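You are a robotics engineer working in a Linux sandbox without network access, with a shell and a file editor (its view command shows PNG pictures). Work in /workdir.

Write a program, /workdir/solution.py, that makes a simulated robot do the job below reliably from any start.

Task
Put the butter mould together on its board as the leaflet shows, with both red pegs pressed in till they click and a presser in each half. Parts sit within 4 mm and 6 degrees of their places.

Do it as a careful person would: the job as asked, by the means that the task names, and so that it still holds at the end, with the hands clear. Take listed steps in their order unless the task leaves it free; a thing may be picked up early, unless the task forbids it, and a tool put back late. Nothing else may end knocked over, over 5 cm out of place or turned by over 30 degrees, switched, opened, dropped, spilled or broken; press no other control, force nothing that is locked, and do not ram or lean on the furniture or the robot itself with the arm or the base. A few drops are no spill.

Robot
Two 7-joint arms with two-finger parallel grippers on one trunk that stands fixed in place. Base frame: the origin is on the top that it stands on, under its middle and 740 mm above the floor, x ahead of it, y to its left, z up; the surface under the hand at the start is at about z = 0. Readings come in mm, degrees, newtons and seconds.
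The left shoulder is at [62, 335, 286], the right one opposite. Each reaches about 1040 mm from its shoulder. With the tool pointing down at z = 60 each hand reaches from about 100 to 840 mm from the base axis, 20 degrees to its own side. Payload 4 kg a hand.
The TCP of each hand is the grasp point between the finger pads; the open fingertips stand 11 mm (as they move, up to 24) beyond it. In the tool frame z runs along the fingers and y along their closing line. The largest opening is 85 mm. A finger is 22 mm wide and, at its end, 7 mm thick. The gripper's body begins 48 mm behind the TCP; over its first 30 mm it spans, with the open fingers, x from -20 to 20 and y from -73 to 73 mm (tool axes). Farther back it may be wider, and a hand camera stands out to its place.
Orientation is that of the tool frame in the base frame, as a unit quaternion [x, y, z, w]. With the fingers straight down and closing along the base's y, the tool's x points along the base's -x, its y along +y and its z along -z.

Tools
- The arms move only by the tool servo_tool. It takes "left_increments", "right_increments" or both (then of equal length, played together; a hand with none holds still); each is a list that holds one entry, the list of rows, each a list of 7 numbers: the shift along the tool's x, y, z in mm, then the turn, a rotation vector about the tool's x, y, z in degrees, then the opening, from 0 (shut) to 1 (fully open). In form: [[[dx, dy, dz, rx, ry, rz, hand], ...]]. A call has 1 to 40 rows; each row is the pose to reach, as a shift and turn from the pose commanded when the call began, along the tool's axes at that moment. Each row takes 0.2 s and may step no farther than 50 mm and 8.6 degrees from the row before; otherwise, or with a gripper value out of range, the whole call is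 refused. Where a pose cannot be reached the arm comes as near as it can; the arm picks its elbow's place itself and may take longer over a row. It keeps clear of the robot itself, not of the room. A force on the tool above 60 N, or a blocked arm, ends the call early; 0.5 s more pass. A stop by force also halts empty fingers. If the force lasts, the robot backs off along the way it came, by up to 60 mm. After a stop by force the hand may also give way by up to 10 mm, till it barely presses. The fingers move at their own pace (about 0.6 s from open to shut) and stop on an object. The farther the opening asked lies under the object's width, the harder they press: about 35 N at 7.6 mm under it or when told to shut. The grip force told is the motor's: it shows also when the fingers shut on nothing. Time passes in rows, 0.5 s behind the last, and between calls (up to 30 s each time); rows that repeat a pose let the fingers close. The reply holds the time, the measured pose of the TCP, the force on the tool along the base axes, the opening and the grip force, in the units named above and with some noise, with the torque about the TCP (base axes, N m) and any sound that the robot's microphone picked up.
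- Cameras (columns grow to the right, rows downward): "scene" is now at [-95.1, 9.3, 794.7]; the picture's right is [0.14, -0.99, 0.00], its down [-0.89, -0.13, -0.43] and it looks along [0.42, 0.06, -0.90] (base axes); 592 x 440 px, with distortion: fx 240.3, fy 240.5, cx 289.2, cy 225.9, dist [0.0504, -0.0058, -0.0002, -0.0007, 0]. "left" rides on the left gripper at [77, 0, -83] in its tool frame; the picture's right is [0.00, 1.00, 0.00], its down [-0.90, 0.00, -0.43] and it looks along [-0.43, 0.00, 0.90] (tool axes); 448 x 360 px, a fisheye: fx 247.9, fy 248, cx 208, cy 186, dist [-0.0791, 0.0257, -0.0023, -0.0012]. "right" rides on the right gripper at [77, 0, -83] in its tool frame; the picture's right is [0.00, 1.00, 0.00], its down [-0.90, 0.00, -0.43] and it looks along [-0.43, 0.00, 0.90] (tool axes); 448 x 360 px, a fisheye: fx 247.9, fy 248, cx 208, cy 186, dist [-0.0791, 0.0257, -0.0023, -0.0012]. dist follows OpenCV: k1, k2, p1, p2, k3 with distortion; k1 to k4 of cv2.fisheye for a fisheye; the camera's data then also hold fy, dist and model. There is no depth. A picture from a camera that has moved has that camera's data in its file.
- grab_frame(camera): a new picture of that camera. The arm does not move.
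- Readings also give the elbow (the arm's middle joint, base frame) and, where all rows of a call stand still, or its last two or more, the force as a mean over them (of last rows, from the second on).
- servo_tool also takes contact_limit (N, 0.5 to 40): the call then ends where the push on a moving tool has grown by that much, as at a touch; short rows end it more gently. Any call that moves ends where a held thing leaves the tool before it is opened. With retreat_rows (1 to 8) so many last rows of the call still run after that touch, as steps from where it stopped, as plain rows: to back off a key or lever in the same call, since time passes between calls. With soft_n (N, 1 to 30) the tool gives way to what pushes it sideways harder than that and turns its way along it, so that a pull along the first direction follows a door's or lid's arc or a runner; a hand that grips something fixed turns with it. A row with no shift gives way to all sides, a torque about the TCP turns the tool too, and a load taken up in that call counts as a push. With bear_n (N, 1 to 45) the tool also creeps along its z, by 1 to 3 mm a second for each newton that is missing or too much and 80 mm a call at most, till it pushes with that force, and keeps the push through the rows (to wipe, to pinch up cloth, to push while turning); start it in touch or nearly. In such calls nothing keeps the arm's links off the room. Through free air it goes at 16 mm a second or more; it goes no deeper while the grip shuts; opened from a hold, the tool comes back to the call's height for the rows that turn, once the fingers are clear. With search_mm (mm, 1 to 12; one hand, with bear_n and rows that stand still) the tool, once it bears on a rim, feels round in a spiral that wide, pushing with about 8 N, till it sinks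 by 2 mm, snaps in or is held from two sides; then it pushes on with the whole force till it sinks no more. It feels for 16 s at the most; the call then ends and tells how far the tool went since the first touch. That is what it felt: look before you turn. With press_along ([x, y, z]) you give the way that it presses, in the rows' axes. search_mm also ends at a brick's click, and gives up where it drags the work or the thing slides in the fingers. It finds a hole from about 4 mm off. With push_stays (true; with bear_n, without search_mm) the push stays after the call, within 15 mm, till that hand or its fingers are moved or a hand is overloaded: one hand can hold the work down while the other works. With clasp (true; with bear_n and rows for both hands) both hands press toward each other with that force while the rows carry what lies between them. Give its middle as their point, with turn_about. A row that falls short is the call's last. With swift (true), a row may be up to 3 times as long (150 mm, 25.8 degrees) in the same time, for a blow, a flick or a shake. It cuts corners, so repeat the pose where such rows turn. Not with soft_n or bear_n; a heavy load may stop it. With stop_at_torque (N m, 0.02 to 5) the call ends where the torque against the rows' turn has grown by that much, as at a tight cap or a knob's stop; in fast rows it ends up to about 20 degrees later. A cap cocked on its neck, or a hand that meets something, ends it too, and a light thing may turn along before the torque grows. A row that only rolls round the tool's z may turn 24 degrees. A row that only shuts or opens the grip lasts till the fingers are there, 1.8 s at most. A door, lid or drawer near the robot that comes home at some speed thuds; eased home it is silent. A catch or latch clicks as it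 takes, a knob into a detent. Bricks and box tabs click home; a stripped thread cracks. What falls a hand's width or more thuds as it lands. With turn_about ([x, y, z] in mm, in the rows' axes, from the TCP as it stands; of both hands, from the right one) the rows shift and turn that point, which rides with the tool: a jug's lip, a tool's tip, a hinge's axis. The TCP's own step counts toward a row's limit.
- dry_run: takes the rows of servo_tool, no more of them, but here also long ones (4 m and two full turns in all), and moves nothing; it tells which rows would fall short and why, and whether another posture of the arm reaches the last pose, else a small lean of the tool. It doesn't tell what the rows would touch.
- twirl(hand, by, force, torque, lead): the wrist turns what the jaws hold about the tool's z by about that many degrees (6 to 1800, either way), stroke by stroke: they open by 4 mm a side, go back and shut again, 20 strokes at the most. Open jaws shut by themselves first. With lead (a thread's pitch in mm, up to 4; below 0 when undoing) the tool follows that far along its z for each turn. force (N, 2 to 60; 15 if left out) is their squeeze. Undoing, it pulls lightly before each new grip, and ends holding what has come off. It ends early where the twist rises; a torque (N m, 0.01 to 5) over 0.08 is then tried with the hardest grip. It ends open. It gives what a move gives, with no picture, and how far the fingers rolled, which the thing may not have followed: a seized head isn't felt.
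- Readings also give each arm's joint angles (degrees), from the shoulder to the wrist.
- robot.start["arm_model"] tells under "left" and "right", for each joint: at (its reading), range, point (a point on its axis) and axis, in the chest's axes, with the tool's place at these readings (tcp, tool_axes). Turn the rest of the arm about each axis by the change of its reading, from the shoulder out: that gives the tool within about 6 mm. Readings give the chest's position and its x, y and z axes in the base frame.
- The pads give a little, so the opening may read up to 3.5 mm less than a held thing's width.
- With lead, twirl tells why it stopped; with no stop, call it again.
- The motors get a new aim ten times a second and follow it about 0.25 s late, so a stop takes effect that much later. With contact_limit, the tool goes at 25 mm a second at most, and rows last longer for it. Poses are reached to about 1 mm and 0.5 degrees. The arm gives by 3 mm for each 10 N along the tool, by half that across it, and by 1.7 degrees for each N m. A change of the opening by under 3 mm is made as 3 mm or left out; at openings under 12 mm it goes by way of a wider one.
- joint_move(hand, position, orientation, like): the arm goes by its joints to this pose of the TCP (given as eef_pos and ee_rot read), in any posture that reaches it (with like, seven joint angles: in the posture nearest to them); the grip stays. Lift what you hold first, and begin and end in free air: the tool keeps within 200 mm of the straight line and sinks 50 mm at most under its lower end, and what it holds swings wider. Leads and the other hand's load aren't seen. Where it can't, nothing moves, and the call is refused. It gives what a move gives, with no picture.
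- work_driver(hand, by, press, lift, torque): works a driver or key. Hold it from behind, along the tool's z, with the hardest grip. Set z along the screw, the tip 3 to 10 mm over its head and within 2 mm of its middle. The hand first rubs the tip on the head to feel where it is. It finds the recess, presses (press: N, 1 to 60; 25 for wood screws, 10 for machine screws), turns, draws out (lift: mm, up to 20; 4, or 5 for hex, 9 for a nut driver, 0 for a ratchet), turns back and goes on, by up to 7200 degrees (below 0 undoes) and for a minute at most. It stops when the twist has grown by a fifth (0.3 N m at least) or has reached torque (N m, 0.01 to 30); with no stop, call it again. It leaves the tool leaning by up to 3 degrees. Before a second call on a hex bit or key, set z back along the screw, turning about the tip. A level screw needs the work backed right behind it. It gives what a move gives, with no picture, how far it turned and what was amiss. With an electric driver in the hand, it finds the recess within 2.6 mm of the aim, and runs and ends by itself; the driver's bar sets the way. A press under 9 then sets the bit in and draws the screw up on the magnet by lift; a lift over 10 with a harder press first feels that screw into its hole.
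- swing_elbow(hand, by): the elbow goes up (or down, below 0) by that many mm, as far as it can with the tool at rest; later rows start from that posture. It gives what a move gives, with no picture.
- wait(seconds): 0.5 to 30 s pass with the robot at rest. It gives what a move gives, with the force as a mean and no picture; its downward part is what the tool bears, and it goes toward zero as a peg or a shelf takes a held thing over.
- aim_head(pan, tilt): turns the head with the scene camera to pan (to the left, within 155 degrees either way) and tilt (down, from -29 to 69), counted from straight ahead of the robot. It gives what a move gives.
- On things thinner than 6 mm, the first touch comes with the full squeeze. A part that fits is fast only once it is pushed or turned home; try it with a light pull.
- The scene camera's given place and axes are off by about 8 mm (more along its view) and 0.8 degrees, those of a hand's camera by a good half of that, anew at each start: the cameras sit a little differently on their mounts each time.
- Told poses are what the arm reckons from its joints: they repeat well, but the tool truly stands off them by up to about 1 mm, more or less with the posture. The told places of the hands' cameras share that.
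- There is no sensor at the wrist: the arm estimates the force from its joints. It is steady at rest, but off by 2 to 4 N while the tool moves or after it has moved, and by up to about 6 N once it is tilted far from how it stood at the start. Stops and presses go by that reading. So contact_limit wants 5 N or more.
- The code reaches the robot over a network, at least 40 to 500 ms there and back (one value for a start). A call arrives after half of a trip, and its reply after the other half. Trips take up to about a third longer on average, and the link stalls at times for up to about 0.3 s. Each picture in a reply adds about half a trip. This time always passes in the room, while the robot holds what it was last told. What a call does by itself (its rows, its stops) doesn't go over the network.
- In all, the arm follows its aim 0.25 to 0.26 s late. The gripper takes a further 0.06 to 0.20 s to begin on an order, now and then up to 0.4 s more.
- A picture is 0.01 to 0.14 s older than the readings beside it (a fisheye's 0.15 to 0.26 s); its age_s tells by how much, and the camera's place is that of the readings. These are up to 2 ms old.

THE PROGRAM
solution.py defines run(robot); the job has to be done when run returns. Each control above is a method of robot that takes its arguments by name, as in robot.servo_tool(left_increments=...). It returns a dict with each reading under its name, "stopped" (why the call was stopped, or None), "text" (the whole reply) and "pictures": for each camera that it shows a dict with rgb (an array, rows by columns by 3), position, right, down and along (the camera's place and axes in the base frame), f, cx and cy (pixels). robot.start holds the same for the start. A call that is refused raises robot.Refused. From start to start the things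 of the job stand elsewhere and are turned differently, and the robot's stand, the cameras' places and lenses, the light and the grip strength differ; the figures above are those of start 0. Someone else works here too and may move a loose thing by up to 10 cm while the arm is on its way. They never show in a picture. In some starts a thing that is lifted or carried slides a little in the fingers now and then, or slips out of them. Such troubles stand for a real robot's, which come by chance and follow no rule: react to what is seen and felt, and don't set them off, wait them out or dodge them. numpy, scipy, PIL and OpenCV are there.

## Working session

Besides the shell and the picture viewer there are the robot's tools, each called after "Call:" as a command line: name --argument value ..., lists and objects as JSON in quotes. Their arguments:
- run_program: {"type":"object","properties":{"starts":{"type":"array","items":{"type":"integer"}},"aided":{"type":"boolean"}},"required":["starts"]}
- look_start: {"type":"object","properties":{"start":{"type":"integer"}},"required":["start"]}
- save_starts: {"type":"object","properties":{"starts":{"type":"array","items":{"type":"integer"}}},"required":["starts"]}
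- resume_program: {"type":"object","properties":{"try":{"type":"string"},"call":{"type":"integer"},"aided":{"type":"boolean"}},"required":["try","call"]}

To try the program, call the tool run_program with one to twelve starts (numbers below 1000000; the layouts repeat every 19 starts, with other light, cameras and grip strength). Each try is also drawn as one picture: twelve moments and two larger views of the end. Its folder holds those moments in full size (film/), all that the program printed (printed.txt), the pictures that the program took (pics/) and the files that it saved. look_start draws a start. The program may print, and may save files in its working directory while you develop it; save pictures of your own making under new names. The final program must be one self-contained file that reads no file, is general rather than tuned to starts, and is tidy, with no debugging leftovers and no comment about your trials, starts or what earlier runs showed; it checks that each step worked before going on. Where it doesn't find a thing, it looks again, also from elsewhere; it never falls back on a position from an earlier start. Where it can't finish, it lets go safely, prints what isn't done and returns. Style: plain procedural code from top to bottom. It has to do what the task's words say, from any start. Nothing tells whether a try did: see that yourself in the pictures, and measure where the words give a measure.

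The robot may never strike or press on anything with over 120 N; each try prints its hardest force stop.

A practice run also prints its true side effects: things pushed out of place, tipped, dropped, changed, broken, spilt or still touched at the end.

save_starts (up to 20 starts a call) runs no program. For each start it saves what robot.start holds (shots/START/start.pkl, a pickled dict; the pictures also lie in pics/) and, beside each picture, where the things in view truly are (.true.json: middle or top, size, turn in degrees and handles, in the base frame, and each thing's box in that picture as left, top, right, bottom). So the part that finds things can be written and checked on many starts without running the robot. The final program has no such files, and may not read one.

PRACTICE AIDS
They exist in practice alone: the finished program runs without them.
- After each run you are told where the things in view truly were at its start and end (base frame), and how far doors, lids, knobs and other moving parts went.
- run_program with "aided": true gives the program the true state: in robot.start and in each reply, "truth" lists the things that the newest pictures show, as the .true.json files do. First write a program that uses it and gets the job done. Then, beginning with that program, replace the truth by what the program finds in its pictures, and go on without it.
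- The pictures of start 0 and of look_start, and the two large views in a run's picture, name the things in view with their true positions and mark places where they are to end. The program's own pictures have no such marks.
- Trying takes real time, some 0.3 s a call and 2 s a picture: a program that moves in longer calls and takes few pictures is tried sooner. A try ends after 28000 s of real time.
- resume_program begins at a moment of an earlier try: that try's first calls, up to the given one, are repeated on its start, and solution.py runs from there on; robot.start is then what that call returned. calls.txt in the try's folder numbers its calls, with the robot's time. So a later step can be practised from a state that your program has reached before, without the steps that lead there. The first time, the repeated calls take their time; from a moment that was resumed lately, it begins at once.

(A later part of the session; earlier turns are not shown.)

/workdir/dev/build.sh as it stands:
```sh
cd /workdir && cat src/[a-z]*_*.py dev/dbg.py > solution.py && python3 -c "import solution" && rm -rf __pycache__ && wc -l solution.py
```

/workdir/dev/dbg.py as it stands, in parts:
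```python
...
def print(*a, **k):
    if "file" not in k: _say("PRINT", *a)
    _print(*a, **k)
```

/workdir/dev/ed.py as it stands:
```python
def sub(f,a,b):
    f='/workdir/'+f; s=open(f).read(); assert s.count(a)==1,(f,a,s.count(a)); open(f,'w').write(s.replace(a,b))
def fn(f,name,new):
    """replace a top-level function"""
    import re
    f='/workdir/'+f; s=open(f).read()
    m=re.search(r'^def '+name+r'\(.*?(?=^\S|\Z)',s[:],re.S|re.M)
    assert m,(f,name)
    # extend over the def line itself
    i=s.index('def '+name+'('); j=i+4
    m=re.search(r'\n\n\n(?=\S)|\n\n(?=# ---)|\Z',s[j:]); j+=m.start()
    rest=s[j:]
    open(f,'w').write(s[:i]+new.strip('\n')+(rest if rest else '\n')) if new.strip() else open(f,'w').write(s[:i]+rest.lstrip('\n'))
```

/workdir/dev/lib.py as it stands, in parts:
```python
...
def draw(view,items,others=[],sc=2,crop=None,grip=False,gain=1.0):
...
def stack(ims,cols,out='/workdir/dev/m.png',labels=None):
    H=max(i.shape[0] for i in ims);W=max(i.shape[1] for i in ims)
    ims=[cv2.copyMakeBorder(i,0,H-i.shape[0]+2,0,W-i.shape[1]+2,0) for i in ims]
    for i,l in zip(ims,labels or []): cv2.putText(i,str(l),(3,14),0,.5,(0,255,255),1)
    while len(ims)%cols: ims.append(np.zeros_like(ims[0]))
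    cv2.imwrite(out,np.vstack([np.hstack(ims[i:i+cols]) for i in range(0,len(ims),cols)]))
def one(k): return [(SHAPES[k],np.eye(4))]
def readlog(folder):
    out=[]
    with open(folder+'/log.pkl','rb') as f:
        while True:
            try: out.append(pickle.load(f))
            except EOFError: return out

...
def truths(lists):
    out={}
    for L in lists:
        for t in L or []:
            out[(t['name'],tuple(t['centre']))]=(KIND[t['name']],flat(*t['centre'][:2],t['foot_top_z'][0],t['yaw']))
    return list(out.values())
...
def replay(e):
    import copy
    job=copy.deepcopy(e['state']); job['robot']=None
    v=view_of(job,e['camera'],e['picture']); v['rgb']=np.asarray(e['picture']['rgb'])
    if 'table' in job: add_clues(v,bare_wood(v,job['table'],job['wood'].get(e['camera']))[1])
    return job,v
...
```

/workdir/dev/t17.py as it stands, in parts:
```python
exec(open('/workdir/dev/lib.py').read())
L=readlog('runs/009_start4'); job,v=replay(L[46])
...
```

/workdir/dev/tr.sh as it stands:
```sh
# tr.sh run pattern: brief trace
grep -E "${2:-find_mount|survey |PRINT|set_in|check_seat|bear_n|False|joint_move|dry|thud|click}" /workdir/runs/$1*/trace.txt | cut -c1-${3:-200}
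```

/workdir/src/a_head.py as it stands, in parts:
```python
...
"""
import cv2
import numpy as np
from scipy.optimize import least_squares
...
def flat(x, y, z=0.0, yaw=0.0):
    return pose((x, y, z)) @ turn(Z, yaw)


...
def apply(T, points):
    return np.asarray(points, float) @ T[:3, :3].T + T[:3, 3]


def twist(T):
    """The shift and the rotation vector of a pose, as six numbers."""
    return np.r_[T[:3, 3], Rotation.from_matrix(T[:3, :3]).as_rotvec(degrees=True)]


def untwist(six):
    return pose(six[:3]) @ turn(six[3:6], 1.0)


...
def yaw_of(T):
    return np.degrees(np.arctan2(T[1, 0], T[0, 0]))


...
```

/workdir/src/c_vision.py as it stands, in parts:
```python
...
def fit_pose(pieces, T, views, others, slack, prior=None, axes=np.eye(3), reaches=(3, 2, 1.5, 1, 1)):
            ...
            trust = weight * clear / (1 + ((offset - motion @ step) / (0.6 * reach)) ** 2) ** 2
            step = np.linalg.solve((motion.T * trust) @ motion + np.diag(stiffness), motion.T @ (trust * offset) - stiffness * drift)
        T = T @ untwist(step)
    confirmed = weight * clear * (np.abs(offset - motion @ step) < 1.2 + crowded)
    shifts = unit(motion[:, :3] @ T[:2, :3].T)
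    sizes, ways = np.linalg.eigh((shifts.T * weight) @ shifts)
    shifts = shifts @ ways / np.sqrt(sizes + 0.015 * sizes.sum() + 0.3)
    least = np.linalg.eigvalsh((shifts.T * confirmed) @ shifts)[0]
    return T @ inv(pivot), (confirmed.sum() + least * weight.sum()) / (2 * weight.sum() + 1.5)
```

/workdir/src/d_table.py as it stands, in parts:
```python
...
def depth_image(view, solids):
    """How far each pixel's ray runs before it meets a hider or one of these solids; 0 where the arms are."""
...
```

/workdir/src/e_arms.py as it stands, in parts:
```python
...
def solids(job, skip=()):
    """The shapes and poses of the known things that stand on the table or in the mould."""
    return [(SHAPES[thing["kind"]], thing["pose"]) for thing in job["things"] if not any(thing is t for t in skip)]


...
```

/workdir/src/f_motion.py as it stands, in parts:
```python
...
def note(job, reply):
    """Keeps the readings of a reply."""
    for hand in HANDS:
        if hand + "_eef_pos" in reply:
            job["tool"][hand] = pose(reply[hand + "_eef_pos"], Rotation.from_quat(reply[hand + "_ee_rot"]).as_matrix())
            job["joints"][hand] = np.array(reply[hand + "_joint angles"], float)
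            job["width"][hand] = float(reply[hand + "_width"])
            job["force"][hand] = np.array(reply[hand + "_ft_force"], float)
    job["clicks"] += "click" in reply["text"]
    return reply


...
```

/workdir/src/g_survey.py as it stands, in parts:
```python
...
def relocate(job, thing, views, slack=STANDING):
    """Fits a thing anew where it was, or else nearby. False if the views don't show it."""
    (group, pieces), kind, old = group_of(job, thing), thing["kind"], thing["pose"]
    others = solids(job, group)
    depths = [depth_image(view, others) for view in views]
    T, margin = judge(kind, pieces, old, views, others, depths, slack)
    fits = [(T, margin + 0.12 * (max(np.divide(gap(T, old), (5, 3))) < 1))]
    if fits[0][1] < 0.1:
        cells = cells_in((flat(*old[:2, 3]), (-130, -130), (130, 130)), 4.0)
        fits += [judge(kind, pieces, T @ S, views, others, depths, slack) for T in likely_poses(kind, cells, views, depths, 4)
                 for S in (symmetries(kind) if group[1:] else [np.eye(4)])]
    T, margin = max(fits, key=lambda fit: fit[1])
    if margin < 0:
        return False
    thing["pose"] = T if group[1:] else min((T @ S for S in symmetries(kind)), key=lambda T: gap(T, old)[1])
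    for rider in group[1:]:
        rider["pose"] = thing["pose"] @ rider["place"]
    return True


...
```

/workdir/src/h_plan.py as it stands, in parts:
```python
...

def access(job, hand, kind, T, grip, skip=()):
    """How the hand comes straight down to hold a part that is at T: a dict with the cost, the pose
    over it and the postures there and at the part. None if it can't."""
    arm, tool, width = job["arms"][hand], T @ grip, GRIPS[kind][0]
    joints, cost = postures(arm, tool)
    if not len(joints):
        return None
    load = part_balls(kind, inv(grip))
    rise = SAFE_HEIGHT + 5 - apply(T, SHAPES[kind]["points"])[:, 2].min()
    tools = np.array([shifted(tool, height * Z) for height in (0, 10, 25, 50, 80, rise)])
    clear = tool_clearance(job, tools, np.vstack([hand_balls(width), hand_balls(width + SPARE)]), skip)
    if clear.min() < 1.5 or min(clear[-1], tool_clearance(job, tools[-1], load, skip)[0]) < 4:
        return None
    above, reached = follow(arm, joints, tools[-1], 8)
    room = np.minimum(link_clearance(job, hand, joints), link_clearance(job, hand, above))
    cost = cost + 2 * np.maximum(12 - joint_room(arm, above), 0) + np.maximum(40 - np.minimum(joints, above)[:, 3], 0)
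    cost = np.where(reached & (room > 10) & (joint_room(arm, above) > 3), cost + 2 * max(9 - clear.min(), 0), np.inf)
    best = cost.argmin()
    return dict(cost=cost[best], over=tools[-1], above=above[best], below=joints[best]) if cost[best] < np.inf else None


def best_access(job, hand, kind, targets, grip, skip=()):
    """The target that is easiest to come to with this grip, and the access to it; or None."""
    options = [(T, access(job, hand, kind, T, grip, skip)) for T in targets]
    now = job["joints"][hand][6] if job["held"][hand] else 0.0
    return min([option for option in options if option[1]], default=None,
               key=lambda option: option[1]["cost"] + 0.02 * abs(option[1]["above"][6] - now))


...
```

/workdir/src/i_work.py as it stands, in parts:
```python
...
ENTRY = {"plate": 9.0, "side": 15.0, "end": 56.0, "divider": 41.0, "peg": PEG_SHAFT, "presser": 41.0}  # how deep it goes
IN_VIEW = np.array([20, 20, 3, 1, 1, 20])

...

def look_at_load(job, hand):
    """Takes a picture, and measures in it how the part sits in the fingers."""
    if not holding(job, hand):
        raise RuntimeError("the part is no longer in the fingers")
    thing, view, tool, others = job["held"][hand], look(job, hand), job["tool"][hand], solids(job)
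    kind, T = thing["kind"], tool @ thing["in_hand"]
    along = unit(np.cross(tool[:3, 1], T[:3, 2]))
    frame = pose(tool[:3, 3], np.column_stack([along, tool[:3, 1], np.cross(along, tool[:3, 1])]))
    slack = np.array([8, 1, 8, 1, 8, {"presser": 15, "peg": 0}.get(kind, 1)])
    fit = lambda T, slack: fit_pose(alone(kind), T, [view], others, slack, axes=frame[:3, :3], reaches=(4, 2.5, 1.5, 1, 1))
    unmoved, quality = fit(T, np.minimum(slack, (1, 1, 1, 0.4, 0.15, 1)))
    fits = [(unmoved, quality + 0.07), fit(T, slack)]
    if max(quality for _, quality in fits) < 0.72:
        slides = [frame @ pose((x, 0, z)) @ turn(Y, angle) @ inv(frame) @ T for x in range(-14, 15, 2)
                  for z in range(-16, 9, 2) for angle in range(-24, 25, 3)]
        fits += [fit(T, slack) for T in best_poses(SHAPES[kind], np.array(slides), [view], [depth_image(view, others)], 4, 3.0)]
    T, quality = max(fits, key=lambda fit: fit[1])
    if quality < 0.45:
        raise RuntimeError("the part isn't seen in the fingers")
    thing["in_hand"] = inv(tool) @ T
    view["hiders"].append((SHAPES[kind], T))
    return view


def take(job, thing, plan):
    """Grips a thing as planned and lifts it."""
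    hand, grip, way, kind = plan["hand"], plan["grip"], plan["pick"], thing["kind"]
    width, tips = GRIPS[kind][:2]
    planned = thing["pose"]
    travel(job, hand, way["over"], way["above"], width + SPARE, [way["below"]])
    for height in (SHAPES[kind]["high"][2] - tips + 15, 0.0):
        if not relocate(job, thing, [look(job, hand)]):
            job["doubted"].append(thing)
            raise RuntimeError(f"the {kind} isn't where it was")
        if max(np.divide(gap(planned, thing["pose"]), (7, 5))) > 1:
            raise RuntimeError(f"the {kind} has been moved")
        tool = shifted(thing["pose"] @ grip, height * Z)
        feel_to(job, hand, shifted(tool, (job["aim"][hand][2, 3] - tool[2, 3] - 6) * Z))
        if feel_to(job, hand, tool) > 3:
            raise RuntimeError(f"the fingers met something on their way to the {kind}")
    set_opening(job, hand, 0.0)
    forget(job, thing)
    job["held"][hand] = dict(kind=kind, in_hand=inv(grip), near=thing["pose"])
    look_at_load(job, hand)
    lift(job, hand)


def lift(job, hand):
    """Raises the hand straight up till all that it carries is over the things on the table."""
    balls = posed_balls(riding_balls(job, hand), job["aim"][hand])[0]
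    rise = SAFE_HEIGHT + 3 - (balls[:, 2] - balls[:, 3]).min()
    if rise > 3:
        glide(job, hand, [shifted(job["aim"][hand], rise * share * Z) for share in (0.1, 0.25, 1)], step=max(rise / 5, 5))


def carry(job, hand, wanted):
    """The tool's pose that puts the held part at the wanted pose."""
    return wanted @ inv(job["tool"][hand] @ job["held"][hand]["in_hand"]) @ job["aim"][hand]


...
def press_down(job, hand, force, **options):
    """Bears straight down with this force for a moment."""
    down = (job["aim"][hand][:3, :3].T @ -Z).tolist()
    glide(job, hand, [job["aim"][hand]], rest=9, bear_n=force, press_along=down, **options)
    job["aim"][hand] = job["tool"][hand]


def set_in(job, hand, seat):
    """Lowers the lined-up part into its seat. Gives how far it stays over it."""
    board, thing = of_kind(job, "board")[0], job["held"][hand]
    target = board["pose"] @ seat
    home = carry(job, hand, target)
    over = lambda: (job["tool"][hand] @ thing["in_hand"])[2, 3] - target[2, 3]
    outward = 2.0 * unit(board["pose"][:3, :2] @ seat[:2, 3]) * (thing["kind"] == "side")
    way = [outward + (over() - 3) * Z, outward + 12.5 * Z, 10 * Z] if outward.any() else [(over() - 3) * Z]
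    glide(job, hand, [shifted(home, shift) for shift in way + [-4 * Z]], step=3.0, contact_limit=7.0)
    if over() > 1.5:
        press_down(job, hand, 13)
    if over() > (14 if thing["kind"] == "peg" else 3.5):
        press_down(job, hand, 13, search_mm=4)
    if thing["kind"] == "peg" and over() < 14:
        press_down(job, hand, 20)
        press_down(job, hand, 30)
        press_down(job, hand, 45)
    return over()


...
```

Call:
resume_program --try "011_start7" --call 214

```text
start 7: the program ran to its end; ended at 418 s after 11 calls; force stops 0; side effects: none; picture: runs/012_start7/film.png
truly, at the start (base frame, mm): mould board middle [222.0, 1.0, 14.0], turned -75.0 degrees; carved plate middle [391.0, 0.0, 8.0], turned 118.0 degrees; long side board middle [320.0, -304.0, 36.0], turned -59.0 degrees; thick end board middle [307.0, 192.0, 28.0], turned -145.0 degrees; butter presser middle [231.0, -616.0, 34.0], turned -89.0 degrees; long side board middle [365.0, -277.0, 36.0], turned -59.0 degrees; thick end board middle [319.0, 315.0, 28.0], turned 75.0 degrees; butter presser middle [422.0, -476.0, 34.0], turned 65.0 degrees; thin divider middle [275.0, -330.0, 28.0], turned -59.0 degrees; locking peg middle [201.0, -493.0, 50.0], turned -65.0 degrees; locking peg middle [246.0, -472.0, 50.0], turned -65.0 degrees; cream crock middle [570.0, -570.0, 59.0], turned -90.0 degrees; leaflet middle [601.0, -166.0, 133.0], turned -92.0 degrees; draining rack middle [320.0, -304.0, 10.0], turned -59.0 degrees; peg block middle [223.0, -483.0, 23.0], turned -65.0 degrees; butter crock middle [570.0, 270.0, 59.0], turned -90.0 degrees
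truly, at the end (base frame, mm): mould board middle [222.0, 1.0, 14.0], turned -75.0 degrees; carved plate middle [222.0, 1.0, 28.0], turned 104.0 degrees; long side board middle [191.0, -7.0, 48.0], turned -76.0 degrees; thick end board middle [241.0, -71.0, 48.0], turned -166.0 degrees; butter presser middle [231.0, -616.0, 34.0], turned -89.0 degrees; long side board middle [253.0, 9.0, 48.0], turned -76.0 degrees; thick end board middle [203.0, 74.0, 48.0], turned 14.0 degrees; butter presser middle [422.0, -476.0, 34.0], turned 65.0 degrees; thin divider middle [222.0, 1.0, 55.0], turned 14.0 degrees; locking peg middle [201.0, -493.0, 50.0], turned -65.0 degrees; locking peg middle [241.0, -71.0, 53.0], turned 3.0 degrees; draining rack middle [320.0, -304.0, 10.0], turned -59.0 degrees; leaflet middle [601.0, -166.0, 133.0], turned -92.0 degrees; butter crock middle [570.0, 270.0, 59.0], turned -90.0 degrees; peg block middle [223.0, -483.0, 23.0], turned -65.0 degrees
[241.3, -69.2, 135.9] [-0.6, -0.8, -2.0]
10 [241.8, -68.6, 134.7] [-1.5, -1.2, 9.0] [0.2, 0.06, 0.4] 18.0 None []
15 [241.9, -68.5, 128.7] [-2.3, -0.8, 11.8] [0.2, -0.05, 0.34] 18.0 None []
20 [242.0, -68.8, 110.1] [-1.9, -1.4, 12.9] [0.06, -0.01, 0.29] 18.0 None []
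25 [241.9, -69.0, 102.4] [-4.3, -1.6, 23.8] [-0.16, -0.17, 0.28] 17.6 None ['heard: snap']
30 [242.1, -68.8, 101.6] [-5.6, -3.2, 29.0] [0.01, -0.14, 0.26] 17.6 None []
37 [242.1, -68.8, 101.5] [-6.3, -4.2, 36.6] [-0.03, -0.13, 0.3] 17.6 None []
45 [242.1, -68.8, 101.4] [-7.3, -5.3, 44.6] [-0.06, -0.16, 0.28] 17.6 None []
```

```bash
cd /workdir && python3 - <<'E'
exec(open('/workdir/dev/ed.py').read())
sub('src/c_vision.py','return T @ inv(pivot), (conf','return untwist(twist(T @ inv(pivot))), (conf')
E
cat > dev/t18.py <<'E'
exec(open('/workdir/dev/lib.py').read())
ims=[]
for r,i in (('011_start2',56),('011_start7',56),('011_start7',57)):
    e=readlog('runs/'+r)[i]; job,v=replay(e); h=e['camera']
    T=job['tool'][h]@job['held'][h]['in_hand']; print(job['tool'][h][:3,3],T[:3,3])
    ims+=[draw(v,it,solids(job),sc=5,gain=1.3)[500:1500,890:1190] for it in ([],[(one('peg'),T)])]
stack(ims,6)
E
python3 dev/t18.py; tail -3 runs/011_start2/calls.txt
```

```text
[ 263.8 -378.8  102.1] [ 261.06 -378.8     5.6 ]
[ 246.9 -473.9  102.4] [ 243.81 -472.8     5.91]
[240.3 -69.7 225.9] [239.9  -71.51 129.5 ]
201 359.0 s servo_tool
202 359.1 s grab_frame
203 361.6 s servo_tool
```

View /workdir/dev/m.png

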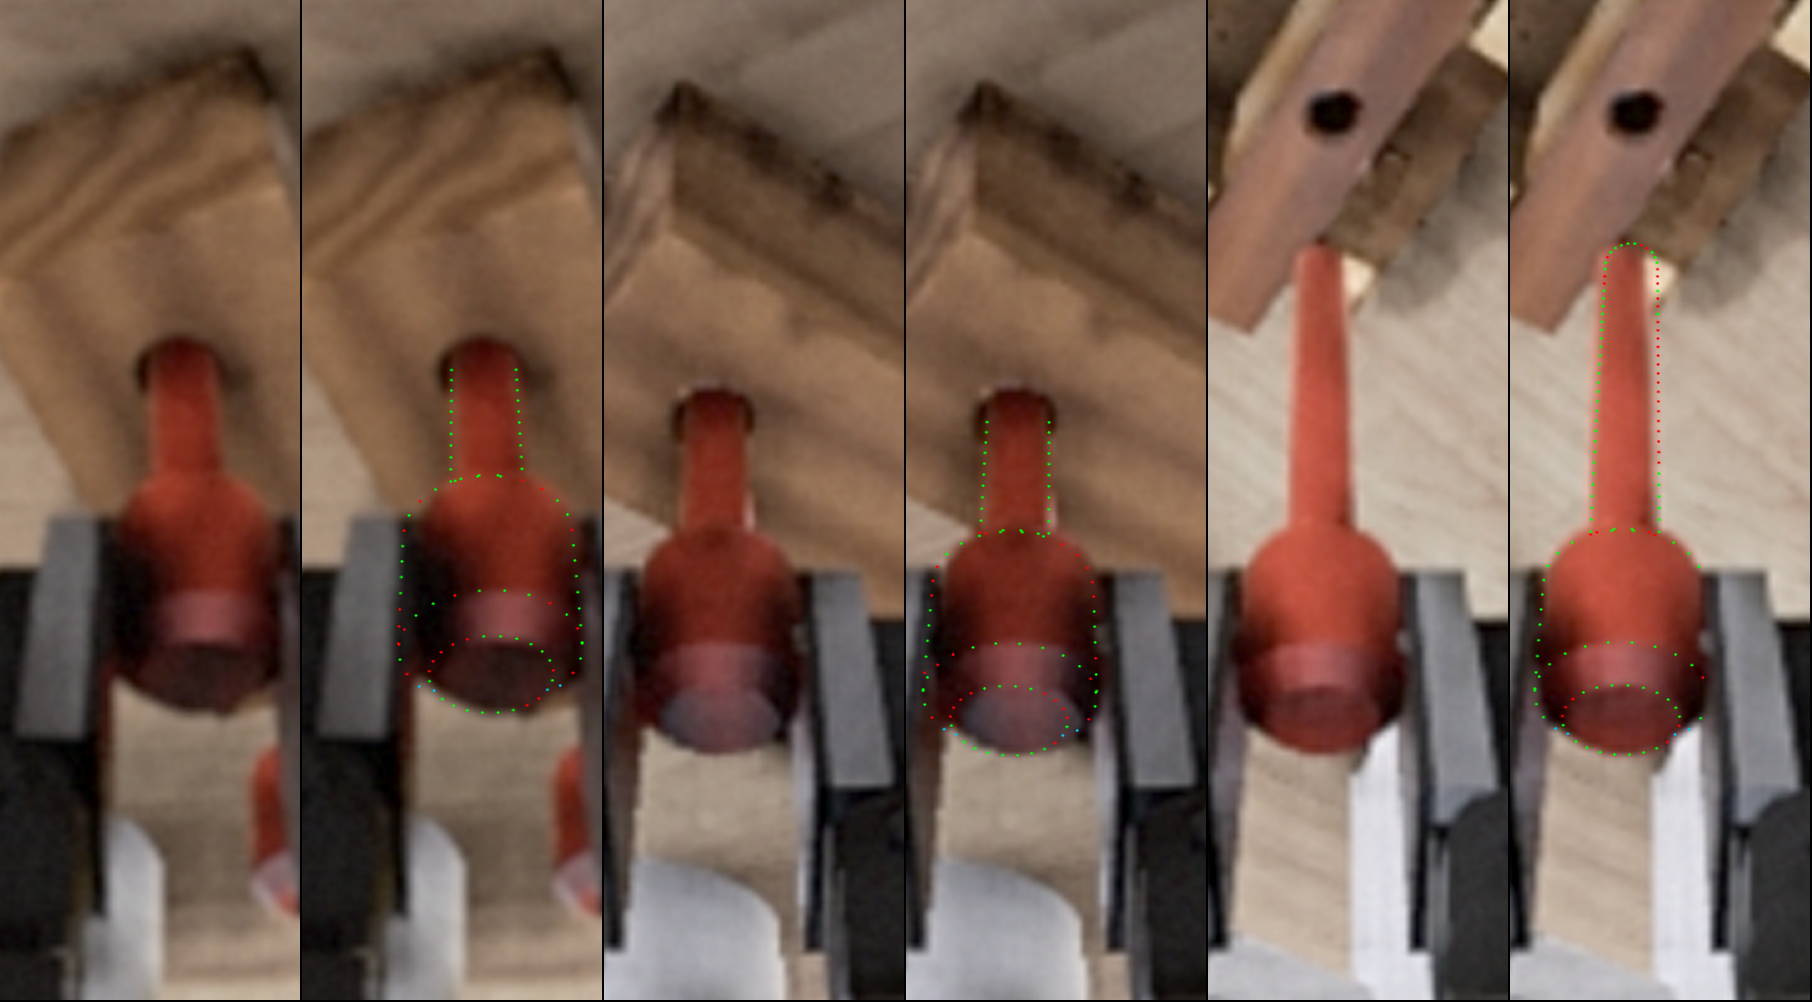

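```bash
cd /workdir && python3 - <<'E'
exec(open('/workdir/dev/ed.py').read())
sub('src/f_motion.py','''    job["clicks"] += "click" in reply["text"]
''','''    job["clicks"] += bool(re.search("heard:.*(click|snap)", reply["text"]))
''')
sub('src/a_head.py','import cv2\n','import re\n\nimport cv2\n')
sub('src/h_plan.py','def access(job, hand, kind, T, grip, skip=()):','def access(job, hand, kind, T, grip, skip=(), least=1.5):')
sub('src/h_plan.py','if clear.min() < 1.5 or','if clear.min() < least or')
sub('src/h_plan.py','access(job, hand, kind, T, grip, skip)) for T in targets]','access(job, hand, kind, T, grip, skip, -4.0 if job["held"][hand] else 1.5)) for T in targets]')
sub('src/i_work.py','''    look_at_load(job, hand)
    lift(job, hand)
''','''    lift(job, hand)
    look_at_load(job, hand)
''')
sub('src/i_work.py','''    slack = np.array([8, 1, 8, 1, 8, {"presser": 15, "peg": 0}.get(kind, 1)])
''','''    slack = np.array([8, 1, 8, 1.5, 8, {"presser": 15, "peg": 0}.get(kind, 1)])
''')
sub('src/i_work.py','''    unmoved, quality = fit(T, np.minimum(slack, (1, 1, 1, 0.4, 0.15, 1)))
    fits = [(unmoved, quality + 0.07), fit(T, slack)]
''','''    fits = [fit(T, np.minimum(slack, limit)) for limit in ((0.5, 1, 0.5, 1, 0.15, 15), (0.3, 1, 8, 1, 0.15, 15), slack)]
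    fits = [(T, quality + favour) for (T, quality), favour in zip(fits, (0.09, 0.05, 0.0))]
''')
sub('src/i_work.py','''    if over() > 1.5:
        press_down(job, hand, 13)
    if over() > (14 if thing["kind"] == "peg" else 3.5):
        press_down(job, hand, 13, search_mm=4)
    if thing["kind"] == "peg" and over() < 14:
        press_down(job, hand, 20)
        press_down(job, hand, 30)
        press_down(job, hand, 45)
''','''    if over() > 1.5:
        press_down(job, hand, 13)
    if over() > (PEG_SHAFT - 8 if thing["kind"] == "peg" else 3.5):
        press_down(job, hand, 13, search_mm=4)
    for force in (20, 25, 32, 38, 45, 45) if thing["kind"] == "peg" and over() < PEG_SHAFT - 8 else ():
        if job["clicks"] == clicks:
            press_down(job, hand, force)
''')
sub('src/i_work.py','''    home = carry(job, hand, target)
''','''    home, clicks = carry(job, hand, target), job["clicks"]
''')
sub('src/g_survey.py','''    others = solids(job, group)
    depths = [depth_image(view, others) for view in views]
''','''    old = flat(*old[:2, 3], 0, yaw_of(old)) if kind == "board" else old
    others = solids(job, group)
    depths = [depth_image(view, others) for view in views]
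''')
sub('src/i_work.py','IN_VIEW = np.array([20, 20, 3, 1, 1, 20])','IN_VIEW = np.array([20, 20, 1, 0.1, 0.1, 20])')
E
sh dev/build.sh
```

```text
1578 solution.py
```

Call:
run_program --starts '[2,7]' --aided true

```text
start 2: the program ran to its end; ended at 591 s after 333 calls; force stops 0; side effects: none; picture: runs/013_start2/film.png
truly, at the start (base frame, mm): mould board middle [177.0, 97.0, 14.0], turned -83.0 degrees; carved plate middle [343.0, -4.0, 8.0], turned -141.0 degrees; long side board middle [144.0, -167.0, 36.0], turned -104.0 degrees; thick end board middle [348.0, 407.0, 28.0], turned -6.0 degrees; butter presser middle [338.0, -246.0, 34.0], turned -162.0 degrees; long side board middle [194.0, -179.0, 36.0], turned -104.0 degrees; thick end board middle [366.0, 298.0, 28.0], turned 66.0 degrees; butter presser middle [305.0, -514.0, 34.0], turned 26.0 degrees; thin divider middle [93.0, -154.0, 28.0], turned -104.0 degrees; locking peg middle [216.0, -396.0, 50.0], turned -69.0 degrees; locking peg middle [262.0, -378.0, 50.0], turned -69.0 degrees; leaflet middle [600.0, 20.0, 133.0], turned -89.0 degrees; cream crock middle [570.0, -420.0, 59.0], turned -90.0 degrees; peg block middle [239.0, -387.0, 23.0], turned -69.0 degrees; draining rack middle [144.0, -167.0, 10.0], turned -104.0 degrees
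truly, at the end (base frame, mm): mould board middle [177.0, 97.0, 14.0], turned -83.0 degrees; carved plate middle [177.0, 97.0, 28.0], turned -83.0 degrees; long side board middle [145.0, 93.0, 48.0], turned 97.0 degrees; thick end board middle [167.0, 171.0, 48.0], turned 7.0 degrees; butter presser middle [338.0, -246.0, 34.0], turned -162.0 degrees; long side board middle [209.0, 101.0, 48.0], turned 97.0 degrees; thick end board middle [187.0, 22.0, 48.0], turned 8.0 degrees; butter presser middle [305.0, -514.0, 34.0], turned 26.0 degrees; thin divider middle [177.0, 97.0, 55.0], turned -173.0 degrees; locking peg middle [216.0, -396.0, 50.0], turned -69.0 degrees; locking peg middle [186.0, 23.0, 57.0], turned -8.0 degrees; cream crock middle [570.0, -420.0, 59.0], turned -90.0 degrees; leaflet middle [600.0, 20.0, 133.0], turned -89.0 degrees; peg block middle [239.0, -387.0, 23.0], turned -69.0 degrees
the right arm didn't get there (it fell short)
the peg isn't where it was
not found: peg

start 7: the program ran to its end; ended at 620 s after 346 calls; force stops 0; side effects: none; picture: runs/013_start7/film.png
truly, at the start (base frame, mm): mould board middle [222.0, 1.0, 14.0], turned -75.0 degrees; carved plate middle [391.0, 0.0, 8.0], turned 118.0 degrees; long side board middle [320.0, -304.0, 36.0], turned -59.0 degrees; thick end board middle [307.0, 192.0, 28.0], turned -145.0 degrees; butter presser middle [231.0, -616.0, 34.0], turned -89.0 degrees; long side board middle [365.0, -277.0, 36.0], turned -59.0 degrees; thick end board middle [319.0, 315.0, 28.0], turned 75.0 degrees; butter presser middle [422.0, -476.0, 34.0], turned 65.0 degrees; thin divider middle [275.0, -330.0, 28.0], turned -59.0 degrees; locking peg middle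 [201.0, -493.0, 50.0], turned -65.0 degrees; locking peg middle [246.0, -472.0, 50.0], turned -65.0 degrees; cream crock middle [570.0, -570.0, 59.0], turned -90.0 degrees; leaflet middle [601.0, -166.0, 133.0], turned -92.0 degrees; draining rack middle [320.0, -304.0, 10.0], turned -59.0 degrees; peg block middle [223.0, -483.0, 23.0], turned -65.0 degrees; butter crock middle [570.0, 270.0, 59.0], turned -90.0 degrees
truly, at the end (base frame, mm): mould board middle [222.0, 1.0, 14.0], turned -75.0 degrees; carved plate middle [222.0, 1.0, 28.0], turned 105.0 degrees; long side board middle [191.0, -8.0, 48.0], turned -75.0 degrees; thick end board middle [242.0, -72.0, 48.0], turned -164.0 degrees; butter presser middle [231.0, -616.0, 34.0], turned -89.0 degrees; long side board middle [252.0, 9.0, 48.0], turned -75.0 degrees; thick end board middle [201.0, 72.0, 48.0], turned 16.0 degrees; butter presser middle [422.0, -476.0, 34.0], turned 65.0 degrees; thin divider middle [221.0, 0.0, 55.0], turned 16.0 degrees; locking peg middle [201.0, -493.0, 50.0], turned -65.0 degrees; locking peg middle [242.0, -71.0, 53.0], turned 3.0 degrees; cream crock middle [570.0, -570.0, 59.0], turned -90.0 degrees; leaflet middle [601.0, -166.0, 133.0], turned -92.0 degrees; draining rack middle [320.0, -304.0, 10.0], turned -59.0 degrees; peg block middle [223.0, -483.0, 23.0], turned -65.0 degrees
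the right arm didn't get there (it fell short)
the peg isn't where it was
not found: peg
```

```bash
cd /workdir; for r in 013_start2 013_start7; do echo == $r; sh dev/tr.sh $r "PRINT|set_in|check_seat p|bear_n|False|dry|thud|click" 150; done
```

```text
== 013_start2
[65] set_in over -0.2 (4.7s)
[68] check_seat plate True q[0.96, 0.95] [0.1 0.2 0.1 0.3 1.1 0.4] (0.1s)
[95] set_in over 0.8 (5.7s)
[121] set_in over 1.0 (6.3s)
[143] set_in over 0.2 (12.7s)
[167] set_in over 0.2 (11.5s)
[191] set_in over -0.6 (7.2s)
[218] servo_tool right {'bear_n': 13} STOP:  pos [187.8  26.5 136.4] F [-2.5  0.3 11.8] w 17.6 []
[219] servo_tool right {'bear_n': 20} STOP:  pos [187.9  27.  128.7] F [-1.3 -0.8 15.8] w 17.6 []
[220] servo_tool right {'bear_n': 25} STOP:  pos [187.1  26.5 110.3] F [-0.2 -0.8 21.7] w 17.1 []
[221] servo_tool right {'bear_n': 32} STOP:  pos [187.   26.2 101.6] F [-2.4 -5.  30.8] w 17.1 []
[222] servo_tool right {'bear_n': 38} STOP:  pos [186.9  26.3 101.5] F [-3.  -6.4 38. ] w 17.1 []
[223] servo_tool right {'bear_n': 45} STOP:  pos [186.9  26.4 101.3] F [-3.3 -8.  45.1] w 17.1 []
[224] servo_tool right {'bear_n': 45} STOP:  pos [186.9  26.4 101.3] F [-3.5 -8.  44.9] w 17.1 []
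[224] set_in over -3.7 (59.2s)
[226] PRINT the right arm didn't get there (it fell short)
[231] relocate peg False [185.   21.2   7.7  67.1   0.1] q[0.6, 0.67, 0.48, 0.41, 0.43] (0.3s)
[231] PRINT the peg isn't where it was
[241] relocate peg False [185.   21.2   7.7  67.1   0.1] q[0.74, 0.72, 0.63, 0.68, 0.6] (0.5s)
[249] relocate peg False [185.   21.2   7.7  67.1   0.1] q[0.73, 0.72, 0.51, 0.37, 0.63] (0.4s)
[333] PRINT not found: peg
== 013_start7
[59] set_in over -0.5 (5.2s)
[62] check_seat plate True q[0.78, 0.95] [ 0.9 -0.7 -0.6  0.   1.2  0.1] (0.1s)
[85] set_in over 0.6 (5.8s)
[109] set_in over -0.1 (5.3s)
[139] set_in over -1.1 (11.7s)
[163] set_in over -0.6 (9.3s)
[192] set_in over -3.9 (8.5s)
[221] servo_tool right {'bear_n': 13} STOP:  pos [243.  -69.8 109.7] F [-2.5 -2.6 12. ] w 17.6 []
[222] servo_tool right {'bear_n': 20} STOP:  pos [242.7 -69.8 104.8] F [-3.6 -2.3 20. ] w 17.6 ['heard: snap']
[222] set_in over -0.3 (27.2s)
[224] PRINT the right arm didn't get there (it fell short)
[232] relocate peg False [241.8 -72.6   8.5  75.7   0.1] q[0.79, 0.74, 0.82, 0.45, 0.58] (0.3s)
[232] PRINT the peg isn't where it was
[244] relocate peg False [241.8 -72.6   8.5  75.7   0.1] q[0.86, 0.84, 0.68, 0.57, 0.59] (0.4s)
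[255] relocate peg False [241.8 -72.6   8.5  75.7   0.1] q[0.86, 0.79, 0.65, 0.43, 0.57] (0.4s)
[346] PRINT not found: peg
```

```bash
cd /workdir && grep -E -B20 -A3 "^\[192\] set_in" runs/013_start7/trace.txt | grep -v " pic " | cut -c1-150; grep -E "look_at_load w" runs/013_start2/trace.txt | cut -c1-120 | awk 'NR%2==0'
```

```text
[166] plan_for divider left tilt 14 cost 19 [] (0.1s)
[173] joint_move left {'hand': 'left'} STOP:  pos [ 274.2 -327.1  172.9] F [ 1.2 -0.8 -1.6] w 26.4 []
[174] relocate divider True [ 275.5 -329.7    7.4  120.8    0.1] q[0.8] (0.1s)
[177] relocate divider True [ 276.  -330.4    7.3  120.2    0.1] q[0.82] (0.1s)
[182] look_at_load w10.0 [ 11.    0.2 -45.4  -0.4 -15.    0. ] q[0.52, 0.47, 0.78] (1.0s)
[187] look_at_load w10.0 [ 10.3   0.2 -47.   -0.4 -14.6   0.1] q[0.43, 0.74, 0.85] (1.0s)
[187] relocate board True [222.1   0.4  -0.3 105.7   0. ] q[0.78] (0.1s)
[187]    off [-1.1 -0.4 31.   0.1  0.4 -0.4]
[189] look_at_load w10.0 [ 10.2   0.2 -47.   -0.4 -14.6   0. ] q[0.84, 0.84, 0.84] (0.9s)
[189] relocate board True [222.1   0.5  -0.4 105.9   0. ] q[0.82] (0.1s)
[189]    off [-0.6  0.  14.2 -0.2 -0.1  0.1]
[191] look_at_load w10.0 [ 10.1   0.1 -47.   -0.4 -14.6   0.1] q[0.81, 0.8, 0.81] (1.0s)
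[191] relocate board True [221.9   0.7  -0.3 105.9   0. ] q[0.82] (0.1s)
[191]    off [ 0.2 -0.3 48.7 -0.1 -0.   0.1]
[192] set_in over -3.9 (8.5s)
[195] relocate board True [221.8   0.4  -0.4 105.7   0.1] q[0.81] (0.1s)
[195] check_seat divider True q[0.8, 0.78] [ 0.3  0.5 -0.7 -0.1 -0.   0.1] (0.2s)
[60] look_at_load w50.4 [ -0.6   0.3 -23.1  -0.3  -1.   -0.1] q[0.84, 0.84, 0.84] (1.1s)
[64] look_at_load w50.4 [ -0.7   0.4 -23.   -0.2  -0.9  -0.1] q[0.92, 0.92, 0.92] (1.1s)
[90] look_at_load w12.0 [ 17.7   0.4 -50.8   0.   -0.1   0.1] q[0.83, 0.85, 0.84] (1.2s)
[94] look_at_load w12.0 [ 17.7   0.3 -50.7  -0.1  -0.1   0. ] q[0.84, 0.84, 0.85] (1.1s)
[116] look_at_load w12.0 [ 18.4   0.4 -50.3  -0.1  -0.   -0.1] q[0.87, 0.87, 0.86] (1.0s)
[120] look_at_load w12.0 [ 18.4   0.2 -50.2  -0.3  -0.1  -0.1] q[0.86, 0.85, 0.85] (0.9s)
[138] look_at_load w22.1 [  0.2   0.2 -52.2  -0.4  -0.   -0.1] q[0.89, 0.89, 0.89] (1.0s)
[142] look_at_load w22.1 [  0.2   0.3 -52.1  -0.3  -0.   -0. ] q[0.86, 0.86, 0.86] (1.0s)
[162] look_at_load w22.1 [-20.2  -0.1 -51.1  -0.7  26.9   0.1] q[0.86, 0.86, 0.91] (1.3s)
[166] look_at_load w22.1 [-20.2   0.1 -51.1  -0.4  26.8   0. ] q[0.87, 0.86, 0.91] (1.2s)
[186] look_at_load w10.1 [  8.1   0.3 -43.2  -0.1 -14.   -0.1] q[0.8, 0.86, 0.86] (1.2s)
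[190] look_at_load w10.1 [  8.4   0.3 -43.4  -0.2 -14.   -0.1] q[0.84, 0.84, 0.84] (1.0s)
[212] look_at_load w17.6 [-20.2   0.8 -94.3   0.4  14.   -0.1] q[0.77, 0.71, 0.84] (1.1s)
[216] look_at_load w17.6 [-18.5   0.8 -95.5   0.3  13.4  -0. ] q[0.79, 0.79, 0.79] (1.0s)
```

```bash
cd /workdir && cat > solution.py <<'E'
import numpy as np
from scipy.spatial.transform import Rotation
def run(robot):
    r=robot.start
    R=Rotation.from_quat(r["right_ee_rot"]).as_matrix()
    show=lambda n,r: print(n,r["right_eef_pos"],r["right_ft_force"],r["right_width"],r["stopped"])
    show("start",r)
    r=robot.servo_tool(right_increments=[[[0,0,0,0,0,0,0.0]]*10],bear_n=30,press_along=(R.T@[0,0,-1.0]).tolist())
    show("bear",r); print([l for l in r["text"].split("\n") if not l.startswith(("left","right_","chest","head"))])
    show("wait",robot.wait(seconds=1))
    show("still",robot.servo_tool(right_increments=[[[0,0,0,0,0,0,0.0]]*3]))
    d=R.T@[0,0,1.0]
    for k in range(4):
        show("up2",robot.servo_tool(right_increments=[[[*(d*2).tolist(),0,0,0,0.0]]*3]))
E
```

```text
(no output)
```

Call:
resume_program --try "013_start7" --call 222

```text
start 7: the program ran to its end; ended at 416 s after 7 calls; force stops 0; side effects: bm end0 is still touched; bm peg1 is still touched; picture: runs/014_start7/film.png
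truly, at the start (base frame, mm): mould board middle [222.0, 1.0, 14.0], turned -75.0 degrees; carved plate middle [391.0, 0.0, 8.0], turned 118.0 degrees; long side board middle [320.0, -304.0, 36.0], turned -59.0 degrees; thick end board middle [307.0, 192.0, 28.0], turned -145.0 degrees; butter presser middle [231.0, -616.0, 34.0], turned -89.0 degrees; long side board middle [365.0, -277.0, 36.0], turned -59.0 degrees; thick end board middle [319.0, 315.0, 28.0], turned 75.0 degrees; butter presser middle [422.0, -476.0, 34.0], turned 65.0 degrees; thin divider middle [275.0, -330.0, 28.0], turned -59.0 degrees; locking peg middle [201.0, -493.0, 50.0], turned -65.0 degrees; locking peg middle [246.0, -472.0, 50.0], turned -65.0 degrees; cream crock middle [570.0, -570.0, 59.0], turned -90.0 degrees; leaflet middle [601.0, -166.0, 133.0], turned -92.0 degrees; draining rack middle [320.0, -304.0, 10.0], turned -59.0 degrees; peg block middle [223.0, -483.0, 23.0], turned -65.0 degrees; butter crock middle [570.0, 270.0, 59.0], turned -90.0 degrees
truly, at the end (base frame, mm): mould board middle [222.0, 1.0, 14.0], turned -75.0 degrees; carved plate middle [222.0, 1.0, 28.0], turned 105.0 degrees; long side board middle [191.0, -8.0, 48.0], turned -75.0 degrees; thick end board middle [242.0, -72.0, 48.0], turned -164.0 degrees; butter presser middle [231.0, -616.0, 34.0], turned -89.0 degrees; long side board middle [252.0, 9.0, 48.0], turned -75.0 degrees; thick end board middle [201.0, 73.0, 48.0], turned 16.0 degrees; butter presser middle [422.0, -476.0, 34.0], turned 65.0 degrees; thin divider middle [222.0, 0.0, 55.0], turned 16.0 degrees; locking peg middle [201.0, -493.0, 50.0], turned -65.0 degrees; locking peg middle [242.0, -71.0, 53.0], turned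 3.0 degrees; draining rack middle [320.0, -304.0, 10.0], turned -59.0 degrees; leaflet middle [601.0, -166.0, 133.0], turned -92.0 degrees; butter crock middle [570.0, 270.0, 59.0], turned -90.0 degrees; peg block middle [223.0, -483.0, 23.0], turned -65.0 degrees
start [242.6, -69.8, 105.0] [-3.6, -2.3, 20.0] 17.6 None
bear [243.0, -69.4, 101.8] [-4.6, -4.9, 30.6] 17.6 None
['time_s: 408.8', "right joints allow a turn about the tool's z of: [240.0, -260.0]"]
wait [243.1, -69.4, 101.8] [-4.5, -4.7, 30.5] 17.6 None
still [243.1, -69.4, 101.8] [-4.6, -4.9, 30.5] 17.6 None
up2 [243.1, -69.4, 101.8] [-3.9, -4.3, 25.5] 17.6 None
up2 [243.1, -69.4, 101.8] [-3.8, -3.2, 19.4] 17.6 None
up2 [243.1, -69.4, 101.8] [-3.2, -2.7, 15.1] 17.6 None
up2 [243.1, -69.4, 101.8] [-2.6, -1.7, 9.3] 17.6 None
```

```bash
cd /workdir && grep -E "^\[(177|182|187|191)\] pic" runs/013_start7/trace.txt; cat > dev/t18.py <<'E'
exec(open('/workdir/dev/lib.py').read())
ims=[]; L=readlog('runs/013_start7')
for i in [i for i,e in enumerate(L) if e['call'] in (182,187,191)]:
    e=L[i]; job,v=replay(e); h=e['camera']
    T=job['tool'][h]@job['held'][h]['in_hand']
    tr=[t for t in e['truth'] if 'divider' in t['name']][0]; print(tr['centre'],tr['tilt'],tr['foot_top_z'],apply(T,SHAPES['divider']['middle']))
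    ims+=[draw(v,it,solids(job),sc=3.2,gain=1.3)[100:1150,540:800] for it in ([],[(one('divider'),T)])]
stack(ims,6)
E
python3 dev/t18.py
```

```text
[177] pic 48 left fill/take/look
[182] pic 49 left outer/look_at_load/look
[187] pic 50 left outer/look_at_load/look
[191] pic 52 left outer/look_at_load/look
[275.0, -330.0, 151.0] 0 [131.0, 172.0] [ 275.75 -331.04  150.89]
[222.0, 1.0, 155.0] 1 [133.0, 176.0] [221.92   0.8  150.65]
[221.0, 1.0, 109.0] 0 [89.0, 130.0] [221.61   0.73 103.82]
```

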